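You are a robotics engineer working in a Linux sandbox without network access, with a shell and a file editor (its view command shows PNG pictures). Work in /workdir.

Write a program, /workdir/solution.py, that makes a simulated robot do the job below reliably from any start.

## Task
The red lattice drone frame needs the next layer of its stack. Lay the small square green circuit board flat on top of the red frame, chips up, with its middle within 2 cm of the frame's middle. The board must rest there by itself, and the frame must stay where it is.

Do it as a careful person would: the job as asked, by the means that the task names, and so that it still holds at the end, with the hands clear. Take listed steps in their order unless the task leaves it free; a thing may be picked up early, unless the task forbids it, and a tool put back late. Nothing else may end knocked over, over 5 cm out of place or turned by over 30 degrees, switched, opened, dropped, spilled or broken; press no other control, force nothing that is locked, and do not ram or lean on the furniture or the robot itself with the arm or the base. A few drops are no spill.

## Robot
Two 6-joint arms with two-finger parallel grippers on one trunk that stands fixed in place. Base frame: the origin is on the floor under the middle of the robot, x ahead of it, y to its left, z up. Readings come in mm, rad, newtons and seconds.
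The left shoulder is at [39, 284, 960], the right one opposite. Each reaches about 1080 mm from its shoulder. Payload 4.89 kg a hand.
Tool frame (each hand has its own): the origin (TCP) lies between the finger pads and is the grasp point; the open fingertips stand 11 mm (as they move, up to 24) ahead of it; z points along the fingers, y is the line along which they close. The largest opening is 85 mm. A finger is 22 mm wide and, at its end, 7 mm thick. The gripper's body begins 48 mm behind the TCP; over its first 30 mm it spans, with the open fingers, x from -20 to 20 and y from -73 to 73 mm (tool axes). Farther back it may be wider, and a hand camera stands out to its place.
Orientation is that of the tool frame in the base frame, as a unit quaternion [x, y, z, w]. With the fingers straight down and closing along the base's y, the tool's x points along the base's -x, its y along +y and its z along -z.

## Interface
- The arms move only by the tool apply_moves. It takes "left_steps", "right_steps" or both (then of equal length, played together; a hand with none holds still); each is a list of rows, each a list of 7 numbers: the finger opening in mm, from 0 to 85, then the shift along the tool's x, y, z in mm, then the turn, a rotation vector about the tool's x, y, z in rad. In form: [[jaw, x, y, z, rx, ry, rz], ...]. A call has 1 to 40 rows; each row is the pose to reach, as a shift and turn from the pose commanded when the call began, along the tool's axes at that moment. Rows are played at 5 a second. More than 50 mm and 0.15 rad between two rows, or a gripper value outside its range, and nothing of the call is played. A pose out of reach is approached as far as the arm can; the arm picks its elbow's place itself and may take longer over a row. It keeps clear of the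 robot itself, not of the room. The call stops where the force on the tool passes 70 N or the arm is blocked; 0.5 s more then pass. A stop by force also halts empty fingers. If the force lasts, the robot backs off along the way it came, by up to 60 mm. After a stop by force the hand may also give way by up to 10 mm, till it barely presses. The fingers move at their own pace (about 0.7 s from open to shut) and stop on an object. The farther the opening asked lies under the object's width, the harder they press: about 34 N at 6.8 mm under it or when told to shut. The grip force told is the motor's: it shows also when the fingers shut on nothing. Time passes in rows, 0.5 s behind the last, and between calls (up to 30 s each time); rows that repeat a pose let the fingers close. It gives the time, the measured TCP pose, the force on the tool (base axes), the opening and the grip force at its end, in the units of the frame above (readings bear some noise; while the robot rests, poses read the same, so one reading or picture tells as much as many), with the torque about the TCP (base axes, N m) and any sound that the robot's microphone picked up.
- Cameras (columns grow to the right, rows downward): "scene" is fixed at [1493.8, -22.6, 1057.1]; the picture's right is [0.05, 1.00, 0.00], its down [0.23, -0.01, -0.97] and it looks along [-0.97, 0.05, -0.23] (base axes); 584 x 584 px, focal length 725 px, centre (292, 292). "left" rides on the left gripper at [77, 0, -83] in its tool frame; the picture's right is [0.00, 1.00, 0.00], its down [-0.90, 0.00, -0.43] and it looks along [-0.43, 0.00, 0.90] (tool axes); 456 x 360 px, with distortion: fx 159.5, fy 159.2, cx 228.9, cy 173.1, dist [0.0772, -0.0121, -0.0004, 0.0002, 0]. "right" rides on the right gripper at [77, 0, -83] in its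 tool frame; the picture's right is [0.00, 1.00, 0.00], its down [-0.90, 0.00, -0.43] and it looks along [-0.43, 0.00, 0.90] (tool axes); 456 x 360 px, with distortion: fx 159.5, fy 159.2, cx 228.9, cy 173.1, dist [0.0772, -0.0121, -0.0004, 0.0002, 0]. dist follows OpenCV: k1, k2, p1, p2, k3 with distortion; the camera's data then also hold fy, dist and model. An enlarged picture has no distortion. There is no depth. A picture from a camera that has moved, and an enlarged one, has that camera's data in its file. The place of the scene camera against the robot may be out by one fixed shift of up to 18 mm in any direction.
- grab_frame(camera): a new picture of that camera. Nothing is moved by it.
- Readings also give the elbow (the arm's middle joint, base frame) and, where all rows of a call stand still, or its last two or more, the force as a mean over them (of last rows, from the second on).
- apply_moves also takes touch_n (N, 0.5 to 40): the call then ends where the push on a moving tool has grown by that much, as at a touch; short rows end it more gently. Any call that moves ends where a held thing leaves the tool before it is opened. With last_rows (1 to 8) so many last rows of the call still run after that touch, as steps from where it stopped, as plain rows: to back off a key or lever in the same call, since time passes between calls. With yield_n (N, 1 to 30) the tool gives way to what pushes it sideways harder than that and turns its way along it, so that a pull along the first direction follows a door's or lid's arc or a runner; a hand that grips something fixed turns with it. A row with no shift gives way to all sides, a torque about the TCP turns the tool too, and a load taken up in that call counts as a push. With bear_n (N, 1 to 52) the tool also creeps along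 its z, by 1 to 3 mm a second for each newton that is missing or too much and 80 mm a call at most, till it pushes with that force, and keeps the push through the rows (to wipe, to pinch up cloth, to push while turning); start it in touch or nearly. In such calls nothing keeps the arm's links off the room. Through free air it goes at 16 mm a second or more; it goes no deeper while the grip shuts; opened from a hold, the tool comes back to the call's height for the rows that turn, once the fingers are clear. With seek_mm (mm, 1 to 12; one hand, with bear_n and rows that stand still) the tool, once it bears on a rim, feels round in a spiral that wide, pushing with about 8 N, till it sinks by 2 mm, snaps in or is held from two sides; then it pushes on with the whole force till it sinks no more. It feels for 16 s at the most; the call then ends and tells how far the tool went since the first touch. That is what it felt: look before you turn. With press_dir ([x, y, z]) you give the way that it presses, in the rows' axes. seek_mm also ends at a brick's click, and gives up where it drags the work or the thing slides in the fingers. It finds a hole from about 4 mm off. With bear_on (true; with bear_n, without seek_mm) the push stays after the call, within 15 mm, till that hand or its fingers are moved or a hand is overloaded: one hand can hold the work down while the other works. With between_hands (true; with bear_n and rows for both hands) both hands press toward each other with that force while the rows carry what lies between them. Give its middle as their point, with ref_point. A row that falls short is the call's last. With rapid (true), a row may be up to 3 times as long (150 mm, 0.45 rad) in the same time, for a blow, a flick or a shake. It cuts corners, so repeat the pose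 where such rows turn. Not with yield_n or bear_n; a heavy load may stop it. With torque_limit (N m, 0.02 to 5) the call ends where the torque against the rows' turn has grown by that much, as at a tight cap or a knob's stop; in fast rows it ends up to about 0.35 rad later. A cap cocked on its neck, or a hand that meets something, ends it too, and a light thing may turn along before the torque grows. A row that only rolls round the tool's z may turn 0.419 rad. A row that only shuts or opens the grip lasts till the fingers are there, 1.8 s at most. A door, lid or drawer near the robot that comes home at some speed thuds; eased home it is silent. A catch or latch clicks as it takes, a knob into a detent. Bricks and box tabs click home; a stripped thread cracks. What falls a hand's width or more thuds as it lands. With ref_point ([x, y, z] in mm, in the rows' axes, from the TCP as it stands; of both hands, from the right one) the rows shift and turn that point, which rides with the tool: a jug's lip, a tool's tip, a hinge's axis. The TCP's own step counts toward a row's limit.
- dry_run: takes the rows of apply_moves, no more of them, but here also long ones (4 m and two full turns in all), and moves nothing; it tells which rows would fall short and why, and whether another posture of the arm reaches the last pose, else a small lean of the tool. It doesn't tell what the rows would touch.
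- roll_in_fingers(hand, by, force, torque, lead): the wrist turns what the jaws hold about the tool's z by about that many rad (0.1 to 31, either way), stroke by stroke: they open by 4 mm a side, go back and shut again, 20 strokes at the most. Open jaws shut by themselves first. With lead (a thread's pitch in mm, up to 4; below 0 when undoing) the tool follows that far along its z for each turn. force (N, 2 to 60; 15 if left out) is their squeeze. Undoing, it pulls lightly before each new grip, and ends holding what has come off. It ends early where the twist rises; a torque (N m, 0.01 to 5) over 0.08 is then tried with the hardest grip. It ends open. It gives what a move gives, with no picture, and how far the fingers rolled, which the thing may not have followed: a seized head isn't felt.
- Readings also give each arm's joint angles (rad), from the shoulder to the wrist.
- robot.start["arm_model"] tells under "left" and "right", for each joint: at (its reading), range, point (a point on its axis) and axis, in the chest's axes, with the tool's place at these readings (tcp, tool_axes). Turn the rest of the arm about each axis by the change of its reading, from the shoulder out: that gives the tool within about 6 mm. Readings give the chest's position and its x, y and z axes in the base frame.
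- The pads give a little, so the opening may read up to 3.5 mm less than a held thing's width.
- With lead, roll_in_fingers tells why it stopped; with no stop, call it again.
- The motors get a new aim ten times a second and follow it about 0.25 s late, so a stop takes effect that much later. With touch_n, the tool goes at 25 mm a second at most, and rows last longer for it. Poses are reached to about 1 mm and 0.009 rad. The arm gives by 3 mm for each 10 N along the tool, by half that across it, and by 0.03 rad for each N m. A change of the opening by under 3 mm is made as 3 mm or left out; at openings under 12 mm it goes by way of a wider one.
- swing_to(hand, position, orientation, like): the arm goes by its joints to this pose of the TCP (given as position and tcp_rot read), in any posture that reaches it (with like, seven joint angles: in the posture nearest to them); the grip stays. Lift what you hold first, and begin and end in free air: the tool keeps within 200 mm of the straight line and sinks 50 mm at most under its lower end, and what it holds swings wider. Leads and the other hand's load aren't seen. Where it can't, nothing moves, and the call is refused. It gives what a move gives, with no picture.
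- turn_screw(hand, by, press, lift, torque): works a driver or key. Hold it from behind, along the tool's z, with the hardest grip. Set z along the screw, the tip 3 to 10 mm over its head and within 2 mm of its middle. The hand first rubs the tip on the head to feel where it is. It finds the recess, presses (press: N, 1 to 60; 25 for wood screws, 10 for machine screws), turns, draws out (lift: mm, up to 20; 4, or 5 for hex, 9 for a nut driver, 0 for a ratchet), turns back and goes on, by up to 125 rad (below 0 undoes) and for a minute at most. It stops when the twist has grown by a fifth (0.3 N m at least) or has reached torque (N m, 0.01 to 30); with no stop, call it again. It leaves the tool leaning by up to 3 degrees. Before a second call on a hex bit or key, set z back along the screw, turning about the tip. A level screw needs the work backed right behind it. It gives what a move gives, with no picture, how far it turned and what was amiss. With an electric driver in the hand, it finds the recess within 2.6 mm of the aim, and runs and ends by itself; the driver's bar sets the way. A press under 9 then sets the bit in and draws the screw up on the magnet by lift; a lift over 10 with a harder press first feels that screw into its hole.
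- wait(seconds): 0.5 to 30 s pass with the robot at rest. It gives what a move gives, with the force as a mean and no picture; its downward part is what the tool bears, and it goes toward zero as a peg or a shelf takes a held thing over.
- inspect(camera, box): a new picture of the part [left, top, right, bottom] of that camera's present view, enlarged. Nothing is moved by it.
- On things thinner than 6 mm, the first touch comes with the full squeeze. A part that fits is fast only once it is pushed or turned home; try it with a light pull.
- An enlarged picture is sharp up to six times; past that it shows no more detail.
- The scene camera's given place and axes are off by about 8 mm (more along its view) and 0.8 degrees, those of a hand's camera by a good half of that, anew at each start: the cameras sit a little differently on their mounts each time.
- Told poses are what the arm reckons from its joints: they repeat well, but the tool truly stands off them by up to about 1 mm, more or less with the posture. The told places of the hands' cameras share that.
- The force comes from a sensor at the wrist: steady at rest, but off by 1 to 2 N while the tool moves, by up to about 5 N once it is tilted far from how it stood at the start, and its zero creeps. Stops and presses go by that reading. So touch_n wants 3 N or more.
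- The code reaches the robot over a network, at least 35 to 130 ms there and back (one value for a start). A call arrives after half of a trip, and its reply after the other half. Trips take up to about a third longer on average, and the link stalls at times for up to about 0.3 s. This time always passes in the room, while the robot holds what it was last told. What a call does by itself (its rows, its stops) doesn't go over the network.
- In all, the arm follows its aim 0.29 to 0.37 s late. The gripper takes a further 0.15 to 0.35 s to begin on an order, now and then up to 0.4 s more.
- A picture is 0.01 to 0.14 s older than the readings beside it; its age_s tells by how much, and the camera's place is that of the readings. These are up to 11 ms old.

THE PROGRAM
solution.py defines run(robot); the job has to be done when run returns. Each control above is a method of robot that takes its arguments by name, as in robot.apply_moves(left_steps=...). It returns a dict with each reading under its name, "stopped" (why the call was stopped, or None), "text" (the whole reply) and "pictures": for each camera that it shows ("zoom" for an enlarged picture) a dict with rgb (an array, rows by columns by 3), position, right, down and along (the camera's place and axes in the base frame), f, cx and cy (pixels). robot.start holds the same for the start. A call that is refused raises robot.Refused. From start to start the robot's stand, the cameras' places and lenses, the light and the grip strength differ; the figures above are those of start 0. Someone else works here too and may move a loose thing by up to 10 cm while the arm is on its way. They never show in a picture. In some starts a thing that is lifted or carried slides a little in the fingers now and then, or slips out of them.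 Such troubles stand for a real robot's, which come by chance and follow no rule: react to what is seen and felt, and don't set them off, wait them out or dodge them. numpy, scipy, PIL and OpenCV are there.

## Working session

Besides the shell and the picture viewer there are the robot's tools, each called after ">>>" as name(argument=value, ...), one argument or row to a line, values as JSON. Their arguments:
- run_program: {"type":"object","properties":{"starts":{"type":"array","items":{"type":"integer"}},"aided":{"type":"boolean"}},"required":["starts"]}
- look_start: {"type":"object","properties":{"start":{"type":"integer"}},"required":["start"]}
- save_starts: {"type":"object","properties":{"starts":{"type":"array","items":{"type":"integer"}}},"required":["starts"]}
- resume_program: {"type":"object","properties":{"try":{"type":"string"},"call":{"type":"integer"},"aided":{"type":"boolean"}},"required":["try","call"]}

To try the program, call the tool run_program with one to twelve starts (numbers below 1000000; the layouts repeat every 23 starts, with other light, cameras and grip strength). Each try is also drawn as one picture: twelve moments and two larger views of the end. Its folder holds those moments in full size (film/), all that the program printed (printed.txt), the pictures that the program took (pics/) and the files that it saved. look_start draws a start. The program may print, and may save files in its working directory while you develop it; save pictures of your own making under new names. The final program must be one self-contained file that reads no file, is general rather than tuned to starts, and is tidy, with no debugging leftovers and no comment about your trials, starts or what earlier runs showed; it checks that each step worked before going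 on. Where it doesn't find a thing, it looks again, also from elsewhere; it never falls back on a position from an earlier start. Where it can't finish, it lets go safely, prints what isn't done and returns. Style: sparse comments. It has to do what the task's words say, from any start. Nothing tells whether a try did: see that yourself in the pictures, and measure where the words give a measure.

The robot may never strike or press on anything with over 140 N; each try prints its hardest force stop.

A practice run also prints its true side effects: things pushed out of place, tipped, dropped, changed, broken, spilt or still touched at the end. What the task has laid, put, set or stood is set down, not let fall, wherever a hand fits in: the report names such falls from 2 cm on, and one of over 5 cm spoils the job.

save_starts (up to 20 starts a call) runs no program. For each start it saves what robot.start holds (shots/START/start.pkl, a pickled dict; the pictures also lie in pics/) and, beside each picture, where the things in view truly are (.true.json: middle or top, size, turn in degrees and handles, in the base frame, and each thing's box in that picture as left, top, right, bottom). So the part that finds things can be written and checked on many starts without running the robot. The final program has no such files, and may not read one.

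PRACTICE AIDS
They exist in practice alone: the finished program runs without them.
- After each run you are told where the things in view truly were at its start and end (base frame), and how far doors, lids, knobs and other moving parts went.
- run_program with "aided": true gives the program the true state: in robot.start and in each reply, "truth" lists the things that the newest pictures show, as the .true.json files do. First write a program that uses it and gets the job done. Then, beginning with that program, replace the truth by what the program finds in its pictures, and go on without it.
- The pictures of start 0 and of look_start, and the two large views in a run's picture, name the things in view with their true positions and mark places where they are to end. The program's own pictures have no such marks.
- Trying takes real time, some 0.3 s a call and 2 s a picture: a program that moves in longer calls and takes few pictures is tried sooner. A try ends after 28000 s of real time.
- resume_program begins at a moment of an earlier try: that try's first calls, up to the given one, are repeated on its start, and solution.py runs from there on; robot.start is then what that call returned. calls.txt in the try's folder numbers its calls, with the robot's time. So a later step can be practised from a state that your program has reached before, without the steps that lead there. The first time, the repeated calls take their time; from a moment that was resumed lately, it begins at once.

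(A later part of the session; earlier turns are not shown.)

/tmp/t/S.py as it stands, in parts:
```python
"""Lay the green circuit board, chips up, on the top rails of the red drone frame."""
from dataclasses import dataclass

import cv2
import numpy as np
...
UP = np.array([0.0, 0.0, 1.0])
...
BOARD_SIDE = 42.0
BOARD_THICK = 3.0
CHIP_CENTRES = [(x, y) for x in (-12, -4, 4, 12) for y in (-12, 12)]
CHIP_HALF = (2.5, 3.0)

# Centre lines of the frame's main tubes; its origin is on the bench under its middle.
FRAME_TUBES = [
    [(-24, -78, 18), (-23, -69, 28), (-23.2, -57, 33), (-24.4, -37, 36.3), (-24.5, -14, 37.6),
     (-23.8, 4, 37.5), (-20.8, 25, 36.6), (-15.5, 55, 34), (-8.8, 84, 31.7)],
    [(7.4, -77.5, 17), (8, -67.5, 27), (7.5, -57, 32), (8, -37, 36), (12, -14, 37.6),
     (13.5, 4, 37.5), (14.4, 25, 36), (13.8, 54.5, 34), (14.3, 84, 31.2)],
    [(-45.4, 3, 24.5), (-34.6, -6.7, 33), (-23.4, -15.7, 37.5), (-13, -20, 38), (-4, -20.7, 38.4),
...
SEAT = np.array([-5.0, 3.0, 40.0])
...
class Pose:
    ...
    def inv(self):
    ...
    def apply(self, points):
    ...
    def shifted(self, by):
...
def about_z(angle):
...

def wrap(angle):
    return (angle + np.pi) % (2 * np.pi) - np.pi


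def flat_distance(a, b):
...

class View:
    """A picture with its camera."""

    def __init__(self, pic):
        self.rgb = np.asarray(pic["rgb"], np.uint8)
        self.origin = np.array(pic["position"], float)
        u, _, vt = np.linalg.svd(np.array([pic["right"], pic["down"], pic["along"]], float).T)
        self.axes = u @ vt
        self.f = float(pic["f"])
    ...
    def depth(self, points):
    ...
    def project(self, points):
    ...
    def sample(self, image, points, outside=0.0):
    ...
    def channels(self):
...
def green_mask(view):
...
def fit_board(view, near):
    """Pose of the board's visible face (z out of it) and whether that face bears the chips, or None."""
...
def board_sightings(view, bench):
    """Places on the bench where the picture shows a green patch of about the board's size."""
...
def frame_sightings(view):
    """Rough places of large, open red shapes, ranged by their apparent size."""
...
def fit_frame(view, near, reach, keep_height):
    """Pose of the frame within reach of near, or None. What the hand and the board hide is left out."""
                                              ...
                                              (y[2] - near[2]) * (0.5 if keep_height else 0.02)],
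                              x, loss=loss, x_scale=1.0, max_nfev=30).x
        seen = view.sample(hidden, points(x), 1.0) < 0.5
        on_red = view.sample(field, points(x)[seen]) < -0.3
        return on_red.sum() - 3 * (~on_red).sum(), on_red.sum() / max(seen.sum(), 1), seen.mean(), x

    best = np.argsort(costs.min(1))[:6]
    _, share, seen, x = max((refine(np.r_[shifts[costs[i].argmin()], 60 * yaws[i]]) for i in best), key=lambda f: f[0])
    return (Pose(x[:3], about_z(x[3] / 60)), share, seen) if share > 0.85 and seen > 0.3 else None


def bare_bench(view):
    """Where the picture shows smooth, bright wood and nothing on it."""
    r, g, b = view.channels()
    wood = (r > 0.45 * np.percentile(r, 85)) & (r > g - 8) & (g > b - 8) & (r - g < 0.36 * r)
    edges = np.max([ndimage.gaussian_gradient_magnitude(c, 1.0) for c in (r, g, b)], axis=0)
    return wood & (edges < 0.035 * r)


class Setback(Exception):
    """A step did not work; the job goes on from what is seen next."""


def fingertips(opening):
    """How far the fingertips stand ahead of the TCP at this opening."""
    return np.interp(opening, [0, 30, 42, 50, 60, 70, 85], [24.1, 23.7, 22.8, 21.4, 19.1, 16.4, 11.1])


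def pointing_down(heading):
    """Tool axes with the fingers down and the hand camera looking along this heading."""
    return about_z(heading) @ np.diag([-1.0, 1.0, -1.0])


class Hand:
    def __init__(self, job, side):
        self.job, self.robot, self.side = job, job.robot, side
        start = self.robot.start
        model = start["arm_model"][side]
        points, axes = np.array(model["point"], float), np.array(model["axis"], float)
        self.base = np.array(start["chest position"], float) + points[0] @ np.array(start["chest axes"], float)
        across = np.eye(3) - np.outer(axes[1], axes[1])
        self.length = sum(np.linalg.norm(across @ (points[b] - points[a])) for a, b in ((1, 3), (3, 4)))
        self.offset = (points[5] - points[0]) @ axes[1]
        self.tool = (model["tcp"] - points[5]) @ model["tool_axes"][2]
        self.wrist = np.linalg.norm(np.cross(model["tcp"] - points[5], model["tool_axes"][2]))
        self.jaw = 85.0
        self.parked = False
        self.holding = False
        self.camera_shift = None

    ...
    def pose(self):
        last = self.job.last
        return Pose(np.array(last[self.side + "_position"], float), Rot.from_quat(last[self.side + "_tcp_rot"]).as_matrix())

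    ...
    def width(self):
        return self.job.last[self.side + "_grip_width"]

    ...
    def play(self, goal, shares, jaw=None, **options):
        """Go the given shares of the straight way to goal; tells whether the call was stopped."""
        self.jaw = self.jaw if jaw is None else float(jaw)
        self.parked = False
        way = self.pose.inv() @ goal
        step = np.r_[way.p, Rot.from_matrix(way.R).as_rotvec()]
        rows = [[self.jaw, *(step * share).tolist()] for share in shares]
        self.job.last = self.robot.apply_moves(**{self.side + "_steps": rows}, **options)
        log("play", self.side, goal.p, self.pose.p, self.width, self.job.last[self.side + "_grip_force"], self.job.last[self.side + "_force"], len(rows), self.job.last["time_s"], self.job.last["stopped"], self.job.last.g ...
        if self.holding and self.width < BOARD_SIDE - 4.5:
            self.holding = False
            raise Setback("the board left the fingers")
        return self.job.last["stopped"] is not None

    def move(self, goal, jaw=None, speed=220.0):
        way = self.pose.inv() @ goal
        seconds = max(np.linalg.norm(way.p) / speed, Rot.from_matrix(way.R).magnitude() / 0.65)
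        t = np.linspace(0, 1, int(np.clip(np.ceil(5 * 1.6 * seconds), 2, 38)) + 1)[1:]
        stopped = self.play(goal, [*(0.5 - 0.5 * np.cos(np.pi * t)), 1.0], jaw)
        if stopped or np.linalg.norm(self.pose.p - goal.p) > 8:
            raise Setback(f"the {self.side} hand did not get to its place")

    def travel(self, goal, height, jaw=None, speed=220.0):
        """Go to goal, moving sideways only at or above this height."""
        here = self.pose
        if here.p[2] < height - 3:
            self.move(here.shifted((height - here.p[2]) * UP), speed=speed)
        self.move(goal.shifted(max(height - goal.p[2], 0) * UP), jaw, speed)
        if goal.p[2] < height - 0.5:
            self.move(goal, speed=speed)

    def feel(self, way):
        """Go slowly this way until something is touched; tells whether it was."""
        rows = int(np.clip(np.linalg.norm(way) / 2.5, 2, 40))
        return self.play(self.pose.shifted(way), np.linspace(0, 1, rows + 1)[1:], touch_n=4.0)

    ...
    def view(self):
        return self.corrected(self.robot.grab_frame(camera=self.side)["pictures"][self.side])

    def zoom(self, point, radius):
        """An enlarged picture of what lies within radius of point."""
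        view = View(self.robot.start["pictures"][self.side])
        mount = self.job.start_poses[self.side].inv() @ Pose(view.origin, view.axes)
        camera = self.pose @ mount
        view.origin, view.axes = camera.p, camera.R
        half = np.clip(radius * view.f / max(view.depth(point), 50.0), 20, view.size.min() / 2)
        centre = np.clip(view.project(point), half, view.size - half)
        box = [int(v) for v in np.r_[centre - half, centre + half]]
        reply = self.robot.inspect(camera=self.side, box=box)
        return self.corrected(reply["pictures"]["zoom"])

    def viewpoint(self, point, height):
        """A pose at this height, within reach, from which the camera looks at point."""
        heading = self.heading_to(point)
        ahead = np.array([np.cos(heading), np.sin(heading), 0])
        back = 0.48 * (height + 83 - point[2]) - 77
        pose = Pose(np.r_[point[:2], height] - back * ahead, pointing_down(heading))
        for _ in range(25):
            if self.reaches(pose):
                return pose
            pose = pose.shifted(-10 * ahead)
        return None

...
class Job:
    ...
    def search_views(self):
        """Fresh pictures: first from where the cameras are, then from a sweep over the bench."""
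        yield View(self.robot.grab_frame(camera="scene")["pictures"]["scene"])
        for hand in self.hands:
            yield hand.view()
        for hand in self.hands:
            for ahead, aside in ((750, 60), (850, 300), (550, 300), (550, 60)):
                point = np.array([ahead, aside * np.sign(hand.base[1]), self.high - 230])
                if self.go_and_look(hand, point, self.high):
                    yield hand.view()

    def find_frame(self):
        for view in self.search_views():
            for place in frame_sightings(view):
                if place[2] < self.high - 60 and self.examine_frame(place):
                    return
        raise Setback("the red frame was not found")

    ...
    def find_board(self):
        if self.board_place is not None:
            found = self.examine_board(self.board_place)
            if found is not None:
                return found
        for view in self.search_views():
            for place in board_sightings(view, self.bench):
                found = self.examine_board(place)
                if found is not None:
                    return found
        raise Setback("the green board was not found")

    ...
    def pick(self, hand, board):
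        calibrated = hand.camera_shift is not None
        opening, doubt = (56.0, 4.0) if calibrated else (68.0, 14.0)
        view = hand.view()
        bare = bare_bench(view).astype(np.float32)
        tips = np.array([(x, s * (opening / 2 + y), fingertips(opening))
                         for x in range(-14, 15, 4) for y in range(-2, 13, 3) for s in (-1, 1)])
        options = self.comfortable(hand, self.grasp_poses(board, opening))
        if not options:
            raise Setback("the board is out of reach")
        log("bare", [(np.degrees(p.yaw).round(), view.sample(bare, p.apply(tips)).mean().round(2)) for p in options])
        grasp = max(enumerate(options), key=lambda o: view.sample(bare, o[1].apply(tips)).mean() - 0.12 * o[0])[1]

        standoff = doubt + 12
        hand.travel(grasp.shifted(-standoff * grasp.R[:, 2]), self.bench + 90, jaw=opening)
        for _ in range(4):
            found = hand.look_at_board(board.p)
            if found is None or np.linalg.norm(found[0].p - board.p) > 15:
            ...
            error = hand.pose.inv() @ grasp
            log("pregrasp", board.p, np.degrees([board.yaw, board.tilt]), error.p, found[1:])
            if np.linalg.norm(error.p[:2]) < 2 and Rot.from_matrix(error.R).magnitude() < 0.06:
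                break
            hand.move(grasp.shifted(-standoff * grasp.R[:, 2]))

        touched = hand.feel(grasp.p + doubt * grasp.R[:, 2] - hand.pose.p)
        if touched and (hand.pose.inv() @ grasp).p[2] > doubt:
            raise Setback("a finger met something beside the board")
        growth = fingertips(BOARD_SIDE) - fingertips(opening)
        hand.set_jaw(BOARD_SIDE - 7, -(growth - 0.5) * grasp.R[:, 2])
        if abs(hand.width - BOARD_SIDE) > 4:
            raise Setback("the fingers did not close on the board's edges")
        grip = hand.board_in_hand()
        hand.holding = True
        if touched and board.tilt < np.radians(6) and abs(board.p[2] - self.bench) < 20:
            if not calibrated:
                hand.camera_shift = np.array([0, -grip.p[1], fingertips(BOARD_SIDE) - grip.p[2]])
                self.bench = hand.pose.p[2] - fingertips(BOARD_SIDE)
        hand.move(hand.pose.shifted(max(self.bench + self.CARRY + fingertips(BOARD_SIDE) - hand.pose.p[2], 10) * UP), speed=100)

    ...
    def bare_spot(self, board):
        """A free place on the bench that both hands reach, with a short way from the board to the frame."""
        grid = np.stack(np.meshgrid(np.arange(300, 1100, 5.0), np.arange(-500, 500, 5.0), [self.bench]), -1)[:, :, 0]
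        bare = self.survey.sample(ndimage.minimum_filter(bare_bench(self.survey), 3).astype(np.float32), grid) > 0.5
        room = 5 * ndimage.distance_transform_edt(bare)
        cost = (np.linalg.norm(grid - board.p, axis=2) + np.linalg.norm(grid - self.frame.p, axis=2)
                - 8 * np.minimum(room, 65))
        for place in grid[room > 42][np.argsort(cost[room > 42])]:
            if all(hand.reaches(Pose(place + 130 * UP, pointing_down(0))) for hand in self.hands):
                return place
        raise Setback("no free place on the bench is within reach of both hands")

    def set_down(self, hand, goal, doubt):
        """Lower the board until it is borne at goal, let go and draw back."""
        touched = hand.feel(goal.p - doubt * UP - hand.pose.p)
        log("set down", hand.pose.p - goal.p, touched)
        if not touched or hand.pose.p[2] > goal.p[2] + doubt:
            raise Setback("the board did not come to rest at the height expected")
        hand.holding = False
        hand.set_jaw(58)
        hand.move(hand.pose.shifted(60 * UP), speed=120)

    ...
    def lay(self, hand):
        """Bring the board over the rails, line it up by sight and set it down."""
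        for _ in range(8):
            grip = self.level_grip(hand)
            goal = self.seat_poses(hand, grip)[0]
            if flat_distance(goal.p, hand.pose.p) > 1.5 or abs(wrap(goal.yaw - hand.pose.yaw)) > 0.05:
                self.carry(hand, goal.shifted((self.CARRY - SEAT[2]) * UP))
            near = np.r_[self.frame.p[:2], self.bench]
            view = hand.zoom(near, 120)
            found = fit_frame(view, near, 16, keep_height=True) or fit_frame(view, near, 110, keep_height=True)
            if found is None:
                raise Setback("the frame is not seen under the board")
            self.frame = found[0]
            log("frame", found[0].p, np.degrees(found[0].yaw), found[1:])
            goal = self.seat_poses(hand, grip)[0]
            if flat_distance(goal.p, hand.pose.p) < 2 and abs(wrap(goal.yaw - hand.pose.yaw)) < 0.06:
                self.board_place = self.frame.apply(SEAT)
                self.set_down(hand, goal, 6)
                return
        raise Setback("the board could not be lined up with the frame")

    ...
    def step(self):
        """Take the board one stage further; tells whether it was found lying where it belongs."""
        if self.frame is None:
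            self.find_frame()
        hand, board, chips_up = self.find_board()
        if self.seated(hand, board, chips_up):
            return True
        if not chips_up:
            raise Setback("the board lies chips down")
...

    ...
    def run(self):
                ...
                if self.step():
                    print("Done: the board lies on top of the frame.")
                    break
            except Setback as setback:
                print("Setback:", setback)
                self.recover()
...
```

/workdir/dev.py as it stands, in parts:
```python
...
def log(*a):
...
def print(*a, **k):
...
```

```bash
cd /workdir && grep -h "out of reach" runs/009_start13/log.txt | cut -c1-600; cp main.py main_v1.py; cat > main.py <<'EOF'


def bare_bench(view):
    """Where the picture shows smooth, bright wood and nothing on it."""
    r, g, b = view.channels()
    wood = (r > 0.58 * np.percentile(r, 97)) & (r > g - 8) & (g > b - 8) & (r - g < 0.36 * r)
    edges = np.max([ndimage.gaussian_gradient_magnitude(c, 1.0) for c in (r, g, b)], axis=0)
    return (wood & (edges < 0.035 * r)).astype(np.float32)


class Setback(Exception):
    """A step did not work; the job goes on from what is seen next."""


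def fingertips(opening):
    """How far the fingertips stand ahead of the TCP at this opening."""
    return np.interp(opening, [0, 30, 42, 50, 60, 70, 85], [24.1, 23.7, 22.8, 21.4, 19.1, 16.4, 11.1])


def finger_ends(opening, margin=0.0):
    """Points on the end faces of both fingers, in the tool frame."""
    return np.array([(x, side * (opening / 2 + y), fingertips(opening)) for side in (-1, 1)
                     for x in np.linspace(-11 - margin, 11 + margin, 7) for y in np.linspace(-margin, 7 + margin, 4)])


def pointing_down(heading):
    """Tool axes with the fingers down and the hand camera looking along this heading."""
    return about_z(heading) @ np.diag([-1.0, 1.0, -1.0])


def descent(pose):
    """The way down that keeps the fingers beside what lies between them."""
    return unit(pose.R[2, 1] * pose.R[:, 1] - UP)


def edge_grasp(board, quarter, lean, slide, follow_slope):
    """Tool pose with the closed fingertips level with the underside of two opposite edges of the board."""
    along, across, normal = (board.R @ about_z(quarter * np.pi / 2)).T
    closing = across if follow_slope else unit(np.cross(UP, along))
    down = unit(closing[2] * closing - UP)
    R = np.column_stack([np.cross(closing, down), closing, down]) @ about_y(lean)
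    corner = [-9 * np.clip(normal @ R[:, 0] / 0.35, -1, 1), 0, fingertips(BOARD_SIDE)]
    return Pose(board.p + slide * along + BOARD_SIDE / 2 * abs(normal @ closing) * down - R @ corner, R)


class Hand:
    def __init__(self, job, side):
        self.job, self.robot, self.side = job, job.robot, side
        start = self.robot.start
        model = start["arm_model"][side]
        points, axes = np.array(model["point"], float), np.array(model["axis"], float)
        self.base = np.array(start["chest position"], float) + points[0] @ np.array(start["chest axes"], float)
        across = np.eye(3) - np.outer(axes[1], axes[1])
        self.length = sum(np.linalg.norm(across @ (points[b] - points[a])) for a, b in ((1, 3), (3, 4)))
        self.offset = (points[5] - points[0]) @ axes[1]
        self.tool = (model["tcp"] - points[5]) @ model["tool_axes"][2]
        self.wrist = np.linalg.norm(np.cross(model["tcp"] - points[5], model["tool_axes"][2]))
        view = View(start["pictures"][side])
        self.mount = self.pose.inv() @ Pose(view.origin, view.axes)
        self.camera_shift = np.zeros(3)
        self.calibrated = False
        self.jaw = 85.0
        self.missed_aim = None
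        self.parked = False
        self.grip = None

    @property
    def pose(self):
        last = self.job.last
        return Pose(np.array(last[self.side + "_position"], float),
                    Rot.from_quat(last[self.side + "_tcp_rot"]).as_matrix())

    @property
    def width(self):
        return self.job.last[self.side + "_grip_width"]

    def heading_to(self, point):
        return np.arctan2(point[1] - self.base[1], point[0] - self.base[0])

    def twist(self, pose):
        """How far the tool is rolled from its easiest direction."""
        return abs(wrap(np.arctan2(-pose.R[0, 1], pose.R[1, 1]) - self.heading_to(pose.p)))

    def reaches(self, pose):
        """Whether the arm gets to this pose with its elbow still bent and its wrist well above the fingers."""
        wrist = pose.p - self.tool * pose.R[:, 2] - self.base
        out = np.sqrt(max(wrist[0] ** 2 + wrist[1] ** 2 - self.offset ** 2, 0))
        fingers = about_z(np.arctan2(self.offset, out) - np.arctan2(wrist[1], wrist[0])) @ pose.R[:, 2]
        pitch = np.arctan2(fingers[0], -fingers[2])
        span = np.hypot(out - self.wrist * np.cos(pitch), wrist[2] - self.wrist * np.sin(pitch))
        rise = self.wrist * np.sin(pitch) - self.tool * pose.R[2, 2]
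        return 0.3 * self.length < span < 0.99 * self.length and rise > 100 and self.twist(pose) < 2.6

    def works_at(self, pose):
        """Whether the hand can come down to this pose with its body and camera clear of low clutter."""
        upright = -pose.R[2, 2] > np.cos(np.radians(40)) and -pose.R[2, 0] < np.sin(np.radians(27))
        return upright and self.reaches(pose) and self.reaches(pose.shifted(60 * UP))

    def play(self, goal, shares, jaw=None, **options):
        """Go the given shares of the straight way to goal; tells whether the call was stopped."""
        self.jaw = self.jaw if jaw is None else float(jaw)
        self.parked = False
        way = (self.missed_aim or self.pose).inv() @ goal
        step = np.r_[way.p, Rot.from_matrix(way.R).as_rotvec()]
        rows = [[self.jaw, *(step * share).tolist()] for share in shares]
        self.job.last = self.robot.apply_moves(**{self.side + "_steps": rows}, **options)
        log("play", self.side, goal.p, self.pose.p, self.width, self.job.last[self.side + "_force"], len(rows), self.job.last["time_s"], (self.job.last["stopped"] or "")[:70])
        stopped = self.job.last["stopped"] is not None
        self.missed_aim = None if stopped or alike(self.pose, goal, 6, 0.08) else goal
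        if self.grip is not None and self.width < BOARD_SIDE - 4.5:
            self.grip = None
            self.job.board_place = np.r_[self.pose.p[:2], self.job.bench]
            raise Setback("the board left the fingers")
        return stopped

    def move(self, goal, jaw=None, speed=220.0):
        way = (self.missed_aim or self.pose).inv() @ goal
        seconds = max(np.linalg.norm(way.p) / speed, Rot.from_matrix(way.R).magnitude() / 0.65)
        t = np.linspace(0, 1, int(np.clip(np.ceil(5 * 1.6 * seconds), 2, 38)) + 1)[1:]
        if self.play(goal, [*(0.5 - 0.5 * np.cos(np.pi * t)), 1.0], jaw) or self.missed_aim:
            raise Setback(f"the {self.side} hand did not get to its place")

    def travel(self, goal, height, jaw=None, speed=220.0):
        """Go to goal, moving sideways only at or above this height."""
        here = self.pose
        if here.p[2] < height - 2:
            self.move(here.shifted((height - here.p[2]) * UP), speed=speed)
        over = goal.shifted(max(height - goal.p[2], 0) * UP)
        if abs(wrap(goal.yaw - here.yaw)) > 1.5 and self.twist(here) + self.twist(goal) > 2.6:
            between = (self.pose.p + over.p) / 2
            self.move(Pose(between, Rot.from_rotvec(0 * UP).as_matrix() @ pointing_down(self.heading_to(between))), jaw, speed)
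        self.move(over, jaw, speed)
        if goal.p[2] < height - 2:
            self.move(goal, speed=speed)

    def feel(self, way):
        """Go slowly this way until something is touched; tells whether it was."""
        rows = int(np.clip(np.linalg.norm(way) / 2.5, 2, 40))
        return self.play(self.pose.shifted(way), np.linspace(0, 1, rows + 1)[1:], touch_n=4.0)

    def set_jaw(self, jaw, shift=(0, 0, 0)):
        self.play(self.pose.shifted(shift), [0.5, 1, 1, 1, 1, 1], jaw)

    def let_go(self):
        self.job.board_place = (self.pose @ self.grip).p
        self.grip = None
        self.set_jaw(BOARD_SIDE + 12)

    def corrected(self, pic):
        view = View(pic)
        view.origin = view.origin + self.pose.R @ self.camera_shift
        return view

    def view(self):
        return self.corrected(self.robot.grab_frame(camera=self.side)["pictures"][self.side])

    def zoom(self, point, radius):
        """An enlarged picture of what lies within radius of point."""
        view = View(self.robot.start["pictures"][self.side])
        camera = self.pose @ self.mount.shifted(self.camera_shift)
        view.origin, view.axes = camera.p, camera.R
        half = np.clip(radius * view.f / max(view.depth(point), 50.0), 20, view.size.min() / 2)
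        centre = np.clip(view.project(point), half, view.size - half)
        box = [int(v) for v in np.r_[centre - half, centre + half]]
        return self.corrected(self.robot.inspect(camera=self.side, box=box)["pictures"]["zoom"])

    def viewpoint(self, point, height, turn):
        """A pose at this height, within reach, from which the camera looks at point."""
        heading = self.heading_to(point)
        back = 0.48 * (height + 83 - point[2]) - 77
        pose = Pose(np.r_[point[:2], height] - about_z(heading + turn)[:, 0] * back, pointing_down(heading + turn))
        for _ in range(25):
            if self.reaches(pose):
                return pose
            pose = pose.shifted(-10 * about_z(heading)[:, 0])
        return None

    def track_board(self, expected):
        """The board's pose if it lies near the expected one, which stands where it shows but can't be measured."""
        view = self.zoom(expected.p, 48)
        found = fit_board(view, expected.p)
        log("track", expected.p, found and (found[0].p, np.degrees([found[0].yaw, found[0].tilt]), found[1:]))
        if found is not None:
            board = max((found[0] @ Pose(np.zeros(3), about_z(k * np.pi / 2)) for k in range(4)),
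                        key=lambda pose: np.trace(pose.R.T @ expected.R))
            if np.linalg.norm(board.p - expected.p) < 30:
                return Pose(board.p, expected.R) if alike(board, expected, 30, np.radians(4)) else board
        elif view.sample(green_mask(view).astype(np.float32), expected.apply(BOARD_FACE)).mean() > 0.3:
            return expected
        raise Setback("the board is not where it should be")

    def check_grip(self):
        """Measure how the board lies in the fingers."""
        self.grip = self.pose.inv() @ self.track_board(self.pose @ self.grip)

    def hang(self, R):
        """How far the lowest part of the fingers and their load is below the TCP with these tool axes."""
        return -(np.vstack([finger_ends(BOARD_SIDE), self.grip.apply(BOARD_CORNERS)]) @ R[2]).min()


class Job:
    ROUNDS = 30
    CARRY = 49.0
    LEVEL = np.radians(6.5)
    TURN_LEANS = np.radians([62, 42])

    def __init__(self, robot):
        self.robot, self.last = robot, robot.start
        self.hands = [Hand(self, side) for side in ("left", "right")]
        self.high = max(hand.pose.p[2] for hand in self.hands)
        self.surveys = [View(robot.start["pictures"][hand.side]) for hand in self.hands]
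        self.bench = None
        self.frame = None
        self.board_place = None
        self.failed_grasps = []
        self.failed_spots = []

    def nearest_hand(self, point):
        return min(self.hands, key=lambda hand: flat_distance(hand.base, point))

    def travel_height(self):
        return self.high if self.bench is None else self.bench + 100

    def park(self, hand):
        if not hand.parked:
            place = np.r_[hand.base[:2] + [450, 60 * np.sign(hand.base[1])], self.high]
            hand.travel(Pose(place, pointing_down(0)), self.travel_height(), jaw=85)
            hand.parked = True

    def bring(self, hand, pose, jaw):
        """Take this empty hand to pose, with the other one out of the way."""
        self.park(next(other for other in self.hands if other is not hand))
        hand.travel(pose, self.travel_height(), jaw=jaw)

    def look(self, hand, point, height, turn=0.0):
        """A picture of point from above, or None if this hand can't get there."""
        pose = hand.viewpoint(point, height, turn)
        if pose is None:
            return None
        self.bring(hand, pose, 85)
        self.surveys.append(hand.view())
        return self.surveys[-1]

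    def search_views(self):
        """Fresh pictures: first from where the cameras are, then from a sweep over the bench."""
        yield View(self.robot.grab_frame(camera="scene")["pictures"]["scene"])
        for hand in self.hands:
            yield hand.view()
        for hand in self.hands:
            for ahead, aside in ((750, 60), (900, 300), (550, 300), (550, 60)):
                view = self.look(hand, np.array([ahead, aside * np.sign(hand.base[1]), self.high - 230]), self.high)
                if view is not None:
                    yield view

    def find_frame(self):
        for view in self.search_views():
            for place in frame_sightings(view):
                if place[2] < self.high - 60 and self.examine_frame(place):
                    return
        raise Setback("the red frame was not found")

    def examine_frame(self, place):
        for turn in (0.0, 0.5, -0.5):
            hand, aim = self.nearest_hand(place), place
            view = self.look(hand, aim, self.high if self.bench is None else self.bench + 190, turn)
            place = view and min(frame_sightings(view), key=lambda p: flat_distance(p, aim), default=None)
            if place is None:
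                return False
            self.frame = fit_frame(hand.zoom(place, 110), place, 24, keep_height=False)
            if self.frame is not None:
                log("frame", self.frame.p, np.degrees(self.frame.yaw))
                self.bench = self.frame.p[2] if self.bench is None else self.bench
                return True
        return False

    def track_frame(self, hand, keep_height):
        near = np.r_[self.frame.p[:2], self.bench]
        view = hand.zoom(near, 120)
        self.frame = fit_frame(view, near, 20, keep_height) or fit_frame(view, near, 110, keep_height)
        if self.frame is None:
            raise Setback("the frame is no longer where it was seen")
        log("frame", self.frame.p, np.degrees(self.frame.yaw))

    def find_board(self):
        """The hand that sees the board, the board's pose and whether its chips are up."""
        found = self.board_place is not None and self.examine_board(self.board_place)
        if found:
            return found
        for view in self.search_views():
            for place in board_sightings(view, self.bench):
                found = self.examine_board(place)
                if found:
                    return found
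        raise Setback("the green board was not found")

    def examine_board(self, place):
        for turn in (0.0, 0.0, 1.5, -1.5, 2.5, -2.5):
            hand, aim = self.nearest_hand(self.frame.p), place
            pose = hand.viewpoint(aim, self.bench + 130, turn)
            if pose is None or flat_distance(pose.p, aim) > 130:
                hand = self.nearest_hand(aim)
            view = self.look(hand, aim, self.bench + 130, turn)
            place = view and min(board_sightings(view, self.bench), key=lambda p: flat_distance(p, aim), default=None)
            if place is None or flat_distance(place, aim) > 200:
                return None
            found = flat_distance(place, aim) < 45 and fit_board(hand.zoom(place, 48), place)
            log("board", hand.side, place, found and (found[0].p, np.degrees([found[0].yaw, found[0].tilt]), found[1:]))
            if found:
                board, chips_up = found[:2]
                self.board_place = board.p
                return hand, Pose(board.p, about_z(board.yaw)) if board.tilt < self.LEVEL else board, chips_up
        return None

    def room(self, places):
        """How far these places on the bench are from anything that is not bare bench."""
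        bare = np.any([view.sample(bare_bench(view), BENCH_GRID + self.bench * UP) > 0.9 for view in self.surveys], 0)
        cells = (np.reshape(places, (-1, 3)) - BENCH_GRID[0, 0])[:, :2] / GRID_STEP
        return GRID_STEP * ndimage.map_coordinates(ndimage.distance_transform_edt(bare), cells.T, order=1)

    def seat_pose(self, hand, grip):
        """The easiest tool pose that holds the board diagonally on the rails, or None."""
        seat = np.r_[self.frame.apply(SEAT)[:2], self.bench + SEAT[2]]
        poses = [Pose(seat, about_z(self.frame.yaw + np.pi / 4 + k * np.pi / 2)) @ grip.inv() for k in range(4)]
        return min(filter(hand.works_at, poses), key=hand.twist, default=None)

    def best_grasp(self, viewer, board):
        """The hand and pose that take the board with the least lean, twist and clutter under the fingers."""
        view = self.surveys[-1]
        bare = bare_bench(view)
        ways = product(range(4), np.radians([0, 8, -8, 16, -16, 24, -24]), (0, 9, -9), {True, board.tilt == 0})
        options = []
        for quarter, lean, slide, follow_slope in ways:
            pose = edge_grasp(board, quarter, lean, slide, follow_slope)
            buried = board.tilt > 0 and self.bench - pose.apply(finger_ends(BOARD_SIDE + 10))[:, 2].min()
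            cost = (8 * (1 - view.sample(bare, pose.apply(finger_ends(BOARD_SIDE + 8, 3))).mean())
                    + 6 * abs(lean) + abs(slide) / 8 + 4 * abs(pose.R[2, 1]) + 12 * abs(board.R[:, 2] @ pose.R[:, 1])
                    + 2 * max(buried, 0) + 6 * sum(same_grasp(pose, old) for old in self.failed_grasps))
            for hand in self.hands:
                if hand.works_at(pose):
                    detour = self.seat_pose(hand, pose.inv() @ board) is None
                    options.append((cost + 0.6 * hand.twist(pose) + 4 * detour + 2 * (hand is not viewer), hand, pose))
        if not options:
            raise Setback("the board is out of reach")
        cost, hand, pose = min(options, key=lambda option: option[0])
        log("grasp", hand.side, cost, pose.p, np.degrees(Rot.from_matrix(pose.R @ np.diag([-1, 1, -1])).as_euler("ZYX")))
        return hand, pose

    def pick(self, hand, board, grasp):
        """Take the board by two edges, going down by touch, and check that it comes along."""
        opening, doubt = (52.0, 2.5) if hand.calibrated else (64.0, 20.0)
        growth = (fingertips(BOARD_SIDE) - fingertips(opening)) * grasp.R[:, 2]
        down = descent(grasp)
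        above = growth - (doubt + 15) * down
        self.bring(hand, grasp.shifted(above - 10 * down), opening)
        for _ in range(4):
            seen = hand.track_board(board)
            if not alike(seen, board, 25, np.radians(8)):
                raise Setback("the board has been moved")
            grasp, board = grasp.shifted(seen.p - board.p), board.shifted(seen.p - board.p)
            if np.linalg.norm(np.cross(grasp.p + above - hand.pose.p, down)) < 1.2:
                break
            hand.move(grasp.shifted(above))

        self.failed_grasps.append(grasp)
        on_bench = board.tilt == 0 and abs(board.p[2] - self.bench) < 2 * doubt
        deeper = doubt + (5 if on_bench or board.tilt > np.radians(35) else 1)
        touched = hand.feel(grasp.p + growth + deeper * down - hand.pose.p)
        log("depth", (hand.pose.p - growth - grasp.p) @ down, touched)
        if (grasp.p + growth - hand.pose.p) @ down > doubt:
            raise Setback("a finger met something beside the board")
        hand.set_jaw(BOARD_SIDE - 7, 0.5 * down - growth)
        if abs(hand.width - BOARD_SIDE) > 3.5:
            raise Setback("the fingers did not close on the board's edges")
        board = hand.track_board(board)
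        if touched and on_bench and not hand.calibrated:
            board = self.calibrate(hand, board)
        hand.grip = hand.pose.inv() @ board
        hand.move(hand.pose.shifted(-12 * down), speed=80)
        hand.check_grip()
        self.failed_grasps.pop()

    def calibrate(self, hand, board):
        """Correct the camera's place from a board that lies on the bench, held by fingers that touch it."""
        self.bench = hand.pose.apply(finger_ends(BOARD_SIDE))[:, 2].min()
        closing = hand.pose.R[:, 1]
        shift = (self.bench - board.p[2]) * UP + (hand.pose.p - board.p) @ closing * closing
        hand.camera_shift, hand.calibrated = hand.pose.R.T @ shift, True
        log("calibrated", self.bench, hand.camera_shift)
        return board.shifted(shift)

    def carry(self, hand, goal):
        """Bring the board over goal, just above the things on the bench."""
        height = self.bench + self.CARRY + max(hand.hang(hand.pose.R), hand.hang(goal.R))
        hand.travel(goal.shifted(max(height - goal.p[2], 0) * UP), height, speed=160)

    def set_down(self, hand, goal, doubt):
        """Lower the board until it is borne at about goal, and let go."""
        early = hand.hang(goal.R) - (goal.p[2] - goal.apply(hand.grip.apply(BOARD_CORNERS))[:, 2].min())
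        if hand.pose.p[2] > goal.p[2] + early + doubt + 12:
            hand.move(goal.shifted((early + doubt + 4) * UP), speed=120)
        touched = hand.feel(goal.p - doubt * UP - hand.pose.p)
        log("set down", hand.pose.p - goal.p, early, touched)
        if not touched or hand.pose.p[2] > goal.p[2] + early + doubt:
            raise Setback("the board did not come to rest at the height expected")
        hand.let_go()

    def lay(self, hand):
        """Bring the board over the rails, line it up by sight and set it down; tells whether this grip allows it."""
        for attempt in range(8):
            goal = self.seat_pose(hand, hand.grip)
            protrusion = -hand.grip.inv().apply(finger_ends(BOARD_SIDE))[:, 2].min()
            log("lay", protrusion, goal and goal.p)
            if goal is None or protrusion > 8:
                return False
            if attempt and alike(hand.pose, Pose(np.r_[goal.p[:2], hand.pose.p[2]], goal.R), 2, 0.06):
                self.set_down(hand, goal, 6)
                return True
            self.carry(hand, goal)
            self.track_frame(hand, keep_height=True)
            hand.check_grip()
        raise Setback("the board could not be lined up with the frame")

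    def set_aside(self, hand, room_wanted):
        """Put the board on bare bench that both hands reach, as nearly level as the hand can."""
        board = hand.pose @ hand.grip
        places = BENCH_GRID[::2, ::2].reshape(-1, 3) + self.bench * UP
        room = self.room(places)
        cost = np.linalg.norm(places - board.p, axis=1) - 10 * np.minimum(room, room_wanted)
        cost += 0 if self.frame is None else np.linalg.norm(places - self.frame.p, axis=1)
        levelling = Rot.align_vectors([UP], [board.R[:, 2]])[0].as_rotvec()
        for place in places[room > 40][np.argsort(cost[room > 40])]:
            if (any(flat_distance(place, old) < 50 for old in self.failed_spots)
                    or not all(other.reaches(Pose(place + 130 * UP, pointing_down(0))) for other in self.hands)):
                continue
            for share, turn in product((1, 0.7, 0.4, 0), (0, 0.8, -0.8)):
                R = about_z(turn) @ Rot.from_rotvec(share * levelling).as_matrix() @ board.R
                goal = Pose(place - (BOARD_CORNERS @ R[2]).min() * UP, R) @ hand.grip.inv()
                if hand.works_at(goal):
                    log("aside", place, self.room(place), share, turn)
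                    self.failed_spots.append(place)
                    self.carry(hand, goal)
                    self.set_down(hand, goal, 8 if hand.calibrated else 20)
                    self.failed_spots.pop()
                    return
        raise Setback("no free place on the bench is within reach")

    def turn_over(self, hand, board):
        """Take the board from one side, stand it just past upright and let it lie down on its other face."""
        grasps = [edge_grasp(board, quarter, self.TURN_LEANS[0], 0, True) for quarter in range(4)]
        grasps = [pose for pose in grasps if hand.reaches(pose) and hand.reaches(pose.shifted(90 * UP))]
        if not grasps:
            raise Setback("the board can't be turned over where it lies")
        grasp = min(grasps, key=lambda pose: hand.twist(pose) + sum(same_grasp(pose, old) for old in self.failed_grasps))
        self.pick(hand, board, grasp)
        hand.move(hand.pose.shifted(20 * UP), speed=100)
        start = hand.pose @ hand.grip
        for share in (1 / 3, 2 / 3, 1):
            turn = Rot.from_rotvec(-share * self.TURN_LEANS.sum() * grasp.R[:, 1]).as_matrix()
            hand.move(Pose(start.p, turn @ start.R) @ hand.grip.inv())
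        self.set_down(hand, hand.pose.shifted((self.bench + hand.hang(hand.pose.R) - hand.pose.p[2]) * UP), 8)

    def seated(self, hand, board):
        """Whether the board lies flat on top of the frame, near its middle."""
        if board.tilt > 0 or flat_distance(board.p, self.frame.p) > 120 or board.p[2] < self.bench + 15:
            return False
        self.track_frame(hand, keep_height=False)
        offset = self.frame.inv().apply(board.p)
        log("seated", offset)
        return np.linalg.norm(offset[:2]) < 14 and abs(offset[2] - SEAT[2]) < 8

    def step(self):
        """Take the board one stage further; tells whether it was found lying where it belongs."""
        if self.frame is None:
            self.find_frame()
        viewer, board, chips_up = self.find_board()
        if chips_up and self.seated(viewer, board):
            return True
        if not chips_up and board.tilt == 0 and self.room(board.p)[0] > 95:
            self.turn_over(viewer, board)
            return False
        hand, grasp = self.best_grasp(viewer, board)
        if not chips_up:
            self.look(hand, np.array([520.0, 0.0, self.bench]), self.high)
        self.pick(hand, board, grasp)
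        if not (chips_up and self.lay(hand)):
            self.set_aside(hand, 65 if chips_up else 140)
        return False

    def free_hands(self):
        """Put down what is still held and draw low hands up, clear of the bench."""
        for hand in self.hands:
            if hand.grip is not None:
                self.set_aside(hand, 65)
            if hand.pose.p[2] < self.travel_height() - 2 and self.bench is not None:
                if hand.jaw < BOARD_SIDE:
                    hand.set_jaw(BOARD_SIDE + 10)
                hand.move(hand.pose.shifted(-25 * descent(hand.pose)), speed=100)

    def lower_and_release(self):
        for hand in self.hands:
            if hand.grip is not None:
                hand.feel((self.bench - hand.pose.p[2]) * UP)
                hand.let_go()

    def attempt(self, action, *arguments):
        try:
            return action(*arguments)
        except (Setback, self.robot.Refused) as setback:
            print("Setback:", setback)
            return False

    def run(self):
        done = False
        for _ in range(self.ROUNDS):
            done = self.attempt(lambda: self.free_hands() or self.step())
            if done:
                break
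        for action in (self.free_hands, self.lower_and_release):
            self.attempt(action)
        for hand in self.hands:
            self.attempt(self.park, hand)
        print("Done: the board lies on top of the frame." if done else "Not done: the board is not on the frame.")


def run(robot):
    Job(robot).run()
EOF
python - <<'EOF'
s=open('/workdir/vision.py').read()
s=s.replace("from dataclasses import dataclass\n","from dataclasses import dataclass\nfrom itertools import product\n")
s=s.replace('''CHIP_HALF = (2.5, 3.0)
''','''CHIP_HALF = (2.5, 3.0)
BOARD_CORNERS = np.array([(x, y, 0.0) for x in (-21, 21) for y in (-21, 21)])
BOARD_FACE = np.array([(x, y, BOARD_THICK) for x in range(-18, 19, 3) for y in range(-18, 19, 3)])

# The part of the bench plane on which free places are looked for.
GRID_STEP = 5.0
BENCH_GRID = np.stack(np.mgrid[250:1100:GRID_STEP, -550:550:GRID_STEP, 0:1], axis=-1)[:, :, 0]
''')
s=s.replace('''def wrap(angle):''','''def about_y(angle):
    return Rot.from_euler("y", angle).as_matrix()


def unit(vector):
    return vector / np.linalg.norm(vector)


def wrap(angle):''')
s=s.replace('''class View:''','''def alike(a, b, distance, angle):
    return np.linalg.norm(a.p - b.p) < distance and Rot.from_matrix(a.R.T @ b.R).magnitude() < angle


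def same_grasp(a, b):
    return np.linalg.norm(a.p - b.p) < 6 and abs(a.R[:, 1] @ b.R[:, 1]) > 0.98


class View:''')
s=s.replace("return (Pose(x[:3], about_z(x[3] / 60)), share, seen) if share","return Pose(x[:3], about_z(x[3] / 60)) if share")
open('/workdir/vision.py','w').write(s)
EOF
cat vision.py main.py > /tmp/t/S.py; cd /tmp/t && cat > bare.py <<'EOF'
import pickle,numpy as np,cv2
import S
from scipy import ndimage
class R: pass
ims=[]
for n in range(40):
    r=R(); r.start=pickle.load(open(f'/workdir/shots/{n}/start.pkl','rb'))
    j=S.Job(r); j.bench=750.
    room=j.room(S.BENCH_GRID.reshape(-1,3)).reshape(S.BENCH_GRID.shape[:2])
    im=np.where(room>0,80+np.minimum(room,150),0).astype(np.uint8)
    cv2.putText(im,str(n),(3,160),0,0.5,255,1); im[:,-1]=255; im[-1]=255
    ims.append(im)
cv2.imwrite('/workdir/my/bare.png',np.vstack([np.hstack(ims[i:i+8]) for i in range(0,40,8)]))
EOF
python bare.py
```

```text
    TEXT right hand out of reach, approached as far as the arm can: row 10 (row 10: joint 3 at its end (1 is at the shoulder); short by 12.0 mm and 0.0 rad)
```

View /workdir/my/bare.png

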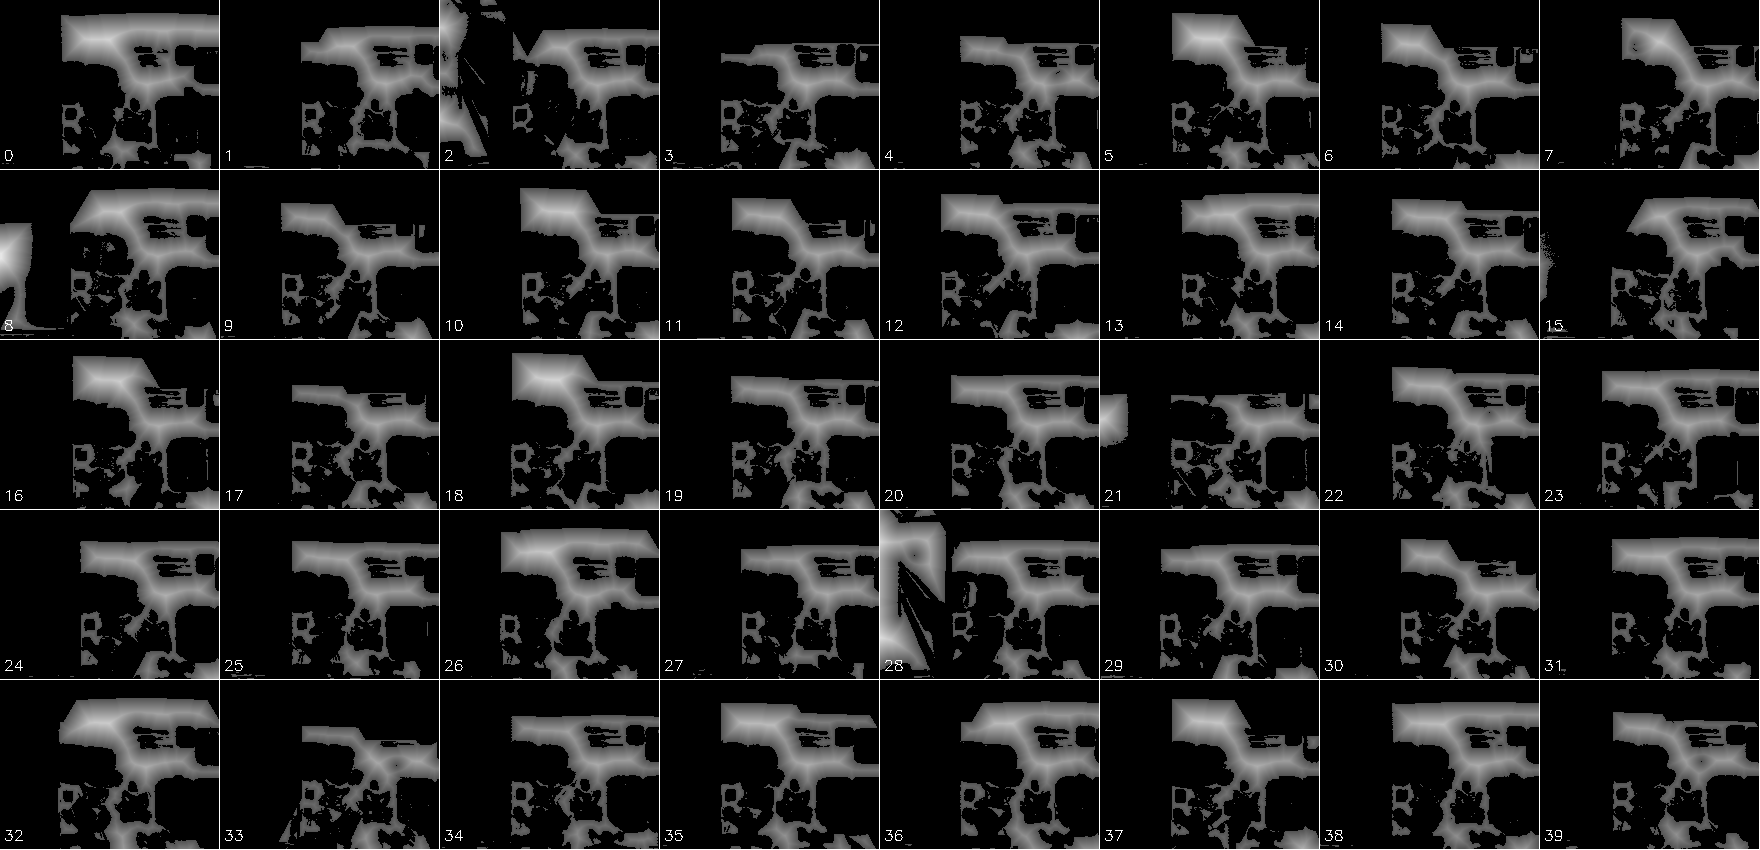

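```bash
cd /workdir && python - <<'EOF'
s=open('main.py').read()
def rep(a,b):
    global s
    assert s.count(a)==1,(s.count(a),a)
    s=s.replace(a,b)
rep('''        return abs(wrap(np.arctan2(-pose.R[0, 1], pose.R[1, 1]) - self.heading_to(pose.p)))''',
'''        return wrap(np.arctan2(-pose.R[0, 1], pose.R[1, 1]) - self.heading_to(pose.p))''')
rep("self.twist(pose) < 2.6","abs(self.twist(pose)) < 2.6")
rep('''        if abs(wrap(goal.yaw - here.yaw)) > 1.5 and self.twist(here) + self.twist(goal) > 2.6:
            between = (self.pose.p + over.p) / 2
            self.move(Pose(between, Rot.from_rotvec(0 * UP).as_matrix() @ pointing_down(self.heading_to(between))), jaw, speed)
''','''        turn = self.twist(goal) + self.heading_to(goal.p) - self.twist(here) - self.heading_to(here.p)
        if abs(turn) > 2.7:
            self.move(Pose((self.pose.p + over.p) / 2, about_z(turn / 2) @ here.R), jaw, speed)
''')
rep("key=hand.twist, default=None","key=lambda pose: abs(hand.twist(pose)), default=None")
rep("0.6 * hand.twist(pose)","0.6 * abs(hand.twist(pose))")
rep("key=lambda pose: hand.twist(pose) + sum(","key=lambda pose: abs(hand.twist(pose)) + sum(")
rep('''self.surveys = [View(robot.start["pictures"][hand.side]) for hand in self.hands]''','self.surveys = []')
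rep('''        self.surveys.append(hand.view())
        return self.surveys[-1]
''','''        return hand.view()
''')
rep('''                self.bench = self.frame.p[2] if self.bench is None else self.bench
''','''                self.bench = self.frame.p[2] if self.bench is None else self.bench
                self.surveys.append(view)
''')
rep('''                self.board_place = board.p
''','''                self.board_place = board.p
                self.surveys.append(view)
''')
rep('''            self.look(hand, np.array([520.0, 0.0, self.bench]), self.high)
''','''            self.surveys.append(self.look(hand, np.array([520.0, 0.0, self.bench]), self.high))
''')
rep('''        cells = (np.reshape''','''        flecks, _ = ndimage.label(~bare)
        bare |= np.bincount(flecks.ravel())[flecks] <= 4
        cells = (np.reshape''')
open('main.py','w').write(s)
EOF
cat > dev.py <<'EOF'


np.set_printoptions(precision=1, suppress=True, linewidth=200)
_LOG = open('log.txt', 'w')
def log(*a):
    _print(*[np.round(x, 2) if isinstance(x, (float, np.floating)) else x for x in a], file=_LOG, flush=True)

INJECT = 0      # mean carried distance between test releases; 0 = none
REPEAT = 1
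class Spy:
    def __init__(s, robot):
        s._r = robot; s.start = robot.start; s.Refused = robot.Refused; s.rec = []; s.seen = {}
        s.last = robot.start; s.n = 0; s.mean = INJECT
        s.rng = np.random.default_rng(int(abs(robot.start['left_position'][0] * 1000 + robot.start['right_position'][1] * 10)))
        s.note(robot.start)
    def note(s, r):
        for t in r.get('truth') or []:
            v = (t.get('centre'), t.get('yaw'), t.get('tilt'), t.get('foot_top_z'))
            key = t['name']
            if key in ('speed controller board', 'red printed frame', 'olive printed frame', 'failed print', 'action camera', 'black case'):
                if s.seen.get(key) != v:
                    if key in s.seen or key[0] in 'sr': log('    TRUTH', key[:5], *v)
                    s.seen[key] = v
    def inject(s, k):
        name = 'left_steps' if 'left_steps' in k else 'right_steps'
        rows = np.array(k[name]); side = name.split('_')[0]
        if not s.mean or rows[0, 0] > 36 or 'touch_n' in k or abs(s.last[side + '_grip_width'] - 42) > 3: return None
        R = Rot.from_quat(s.last[side + '_tcp_rot']).as_matrix()
        d = np.linalg.norm((rows[:, 1:4] @ R.T)[:, :2], axis=1)
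        at = s.rng.exponential(s.mean)
        if d[-1] < 40 or at > d[-1]: return None
        i = int(np.searchsorted(d, at))
        rows = rows[:i + 4].copy(); rows[i:, 0] = 49
        s._r.apply_moves(**{name: rows.tolist()})
        log('INJECTED')
        return s._r.apply_moves(**{name: [[35, 0, 0, 0, 0, 0, 0]] * 5})
    def __getattr__(s, name):
        f = getattr(s._r, name)
        def g(**k):
            r = (name == 'apply_moves' and s.inject(k)) or f(**k); s.note(r)
            if name == 'apply_moves':
                s.last = r
                for line in r['text'].splitlines():
                    if not line.startswith(('time_s', 'left_', 'right_', 'chest', 'left joints', 'right joints', 'stopped')): log('    TEXT', line)
            else:
                s.rec.append((name, k, r['pictures'], dict(s.seen))); log('    PIC', len(s.rec) - 1, name)
            return r
        return g

_print = print
def print(*a, **k):
    _print(*a, **k)
    _print('PRINT', *a, file=_LOG, flush=True)
def run(robot):
    import pickle
    spy = Spy(robot)
    try:
        job = Job(spy)
        job.run()
    finally:
        pickle.dump(spy.rec, open('rec.pkl', 'wb'))
EOF
cat vision.py main.py dev.py > solution.py; python -m pyflakes solution.py 2>/dev/null; python -c "import ast;ast.parse(open('/workdir/solution.py').read())"
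```

```text
(no output)
```

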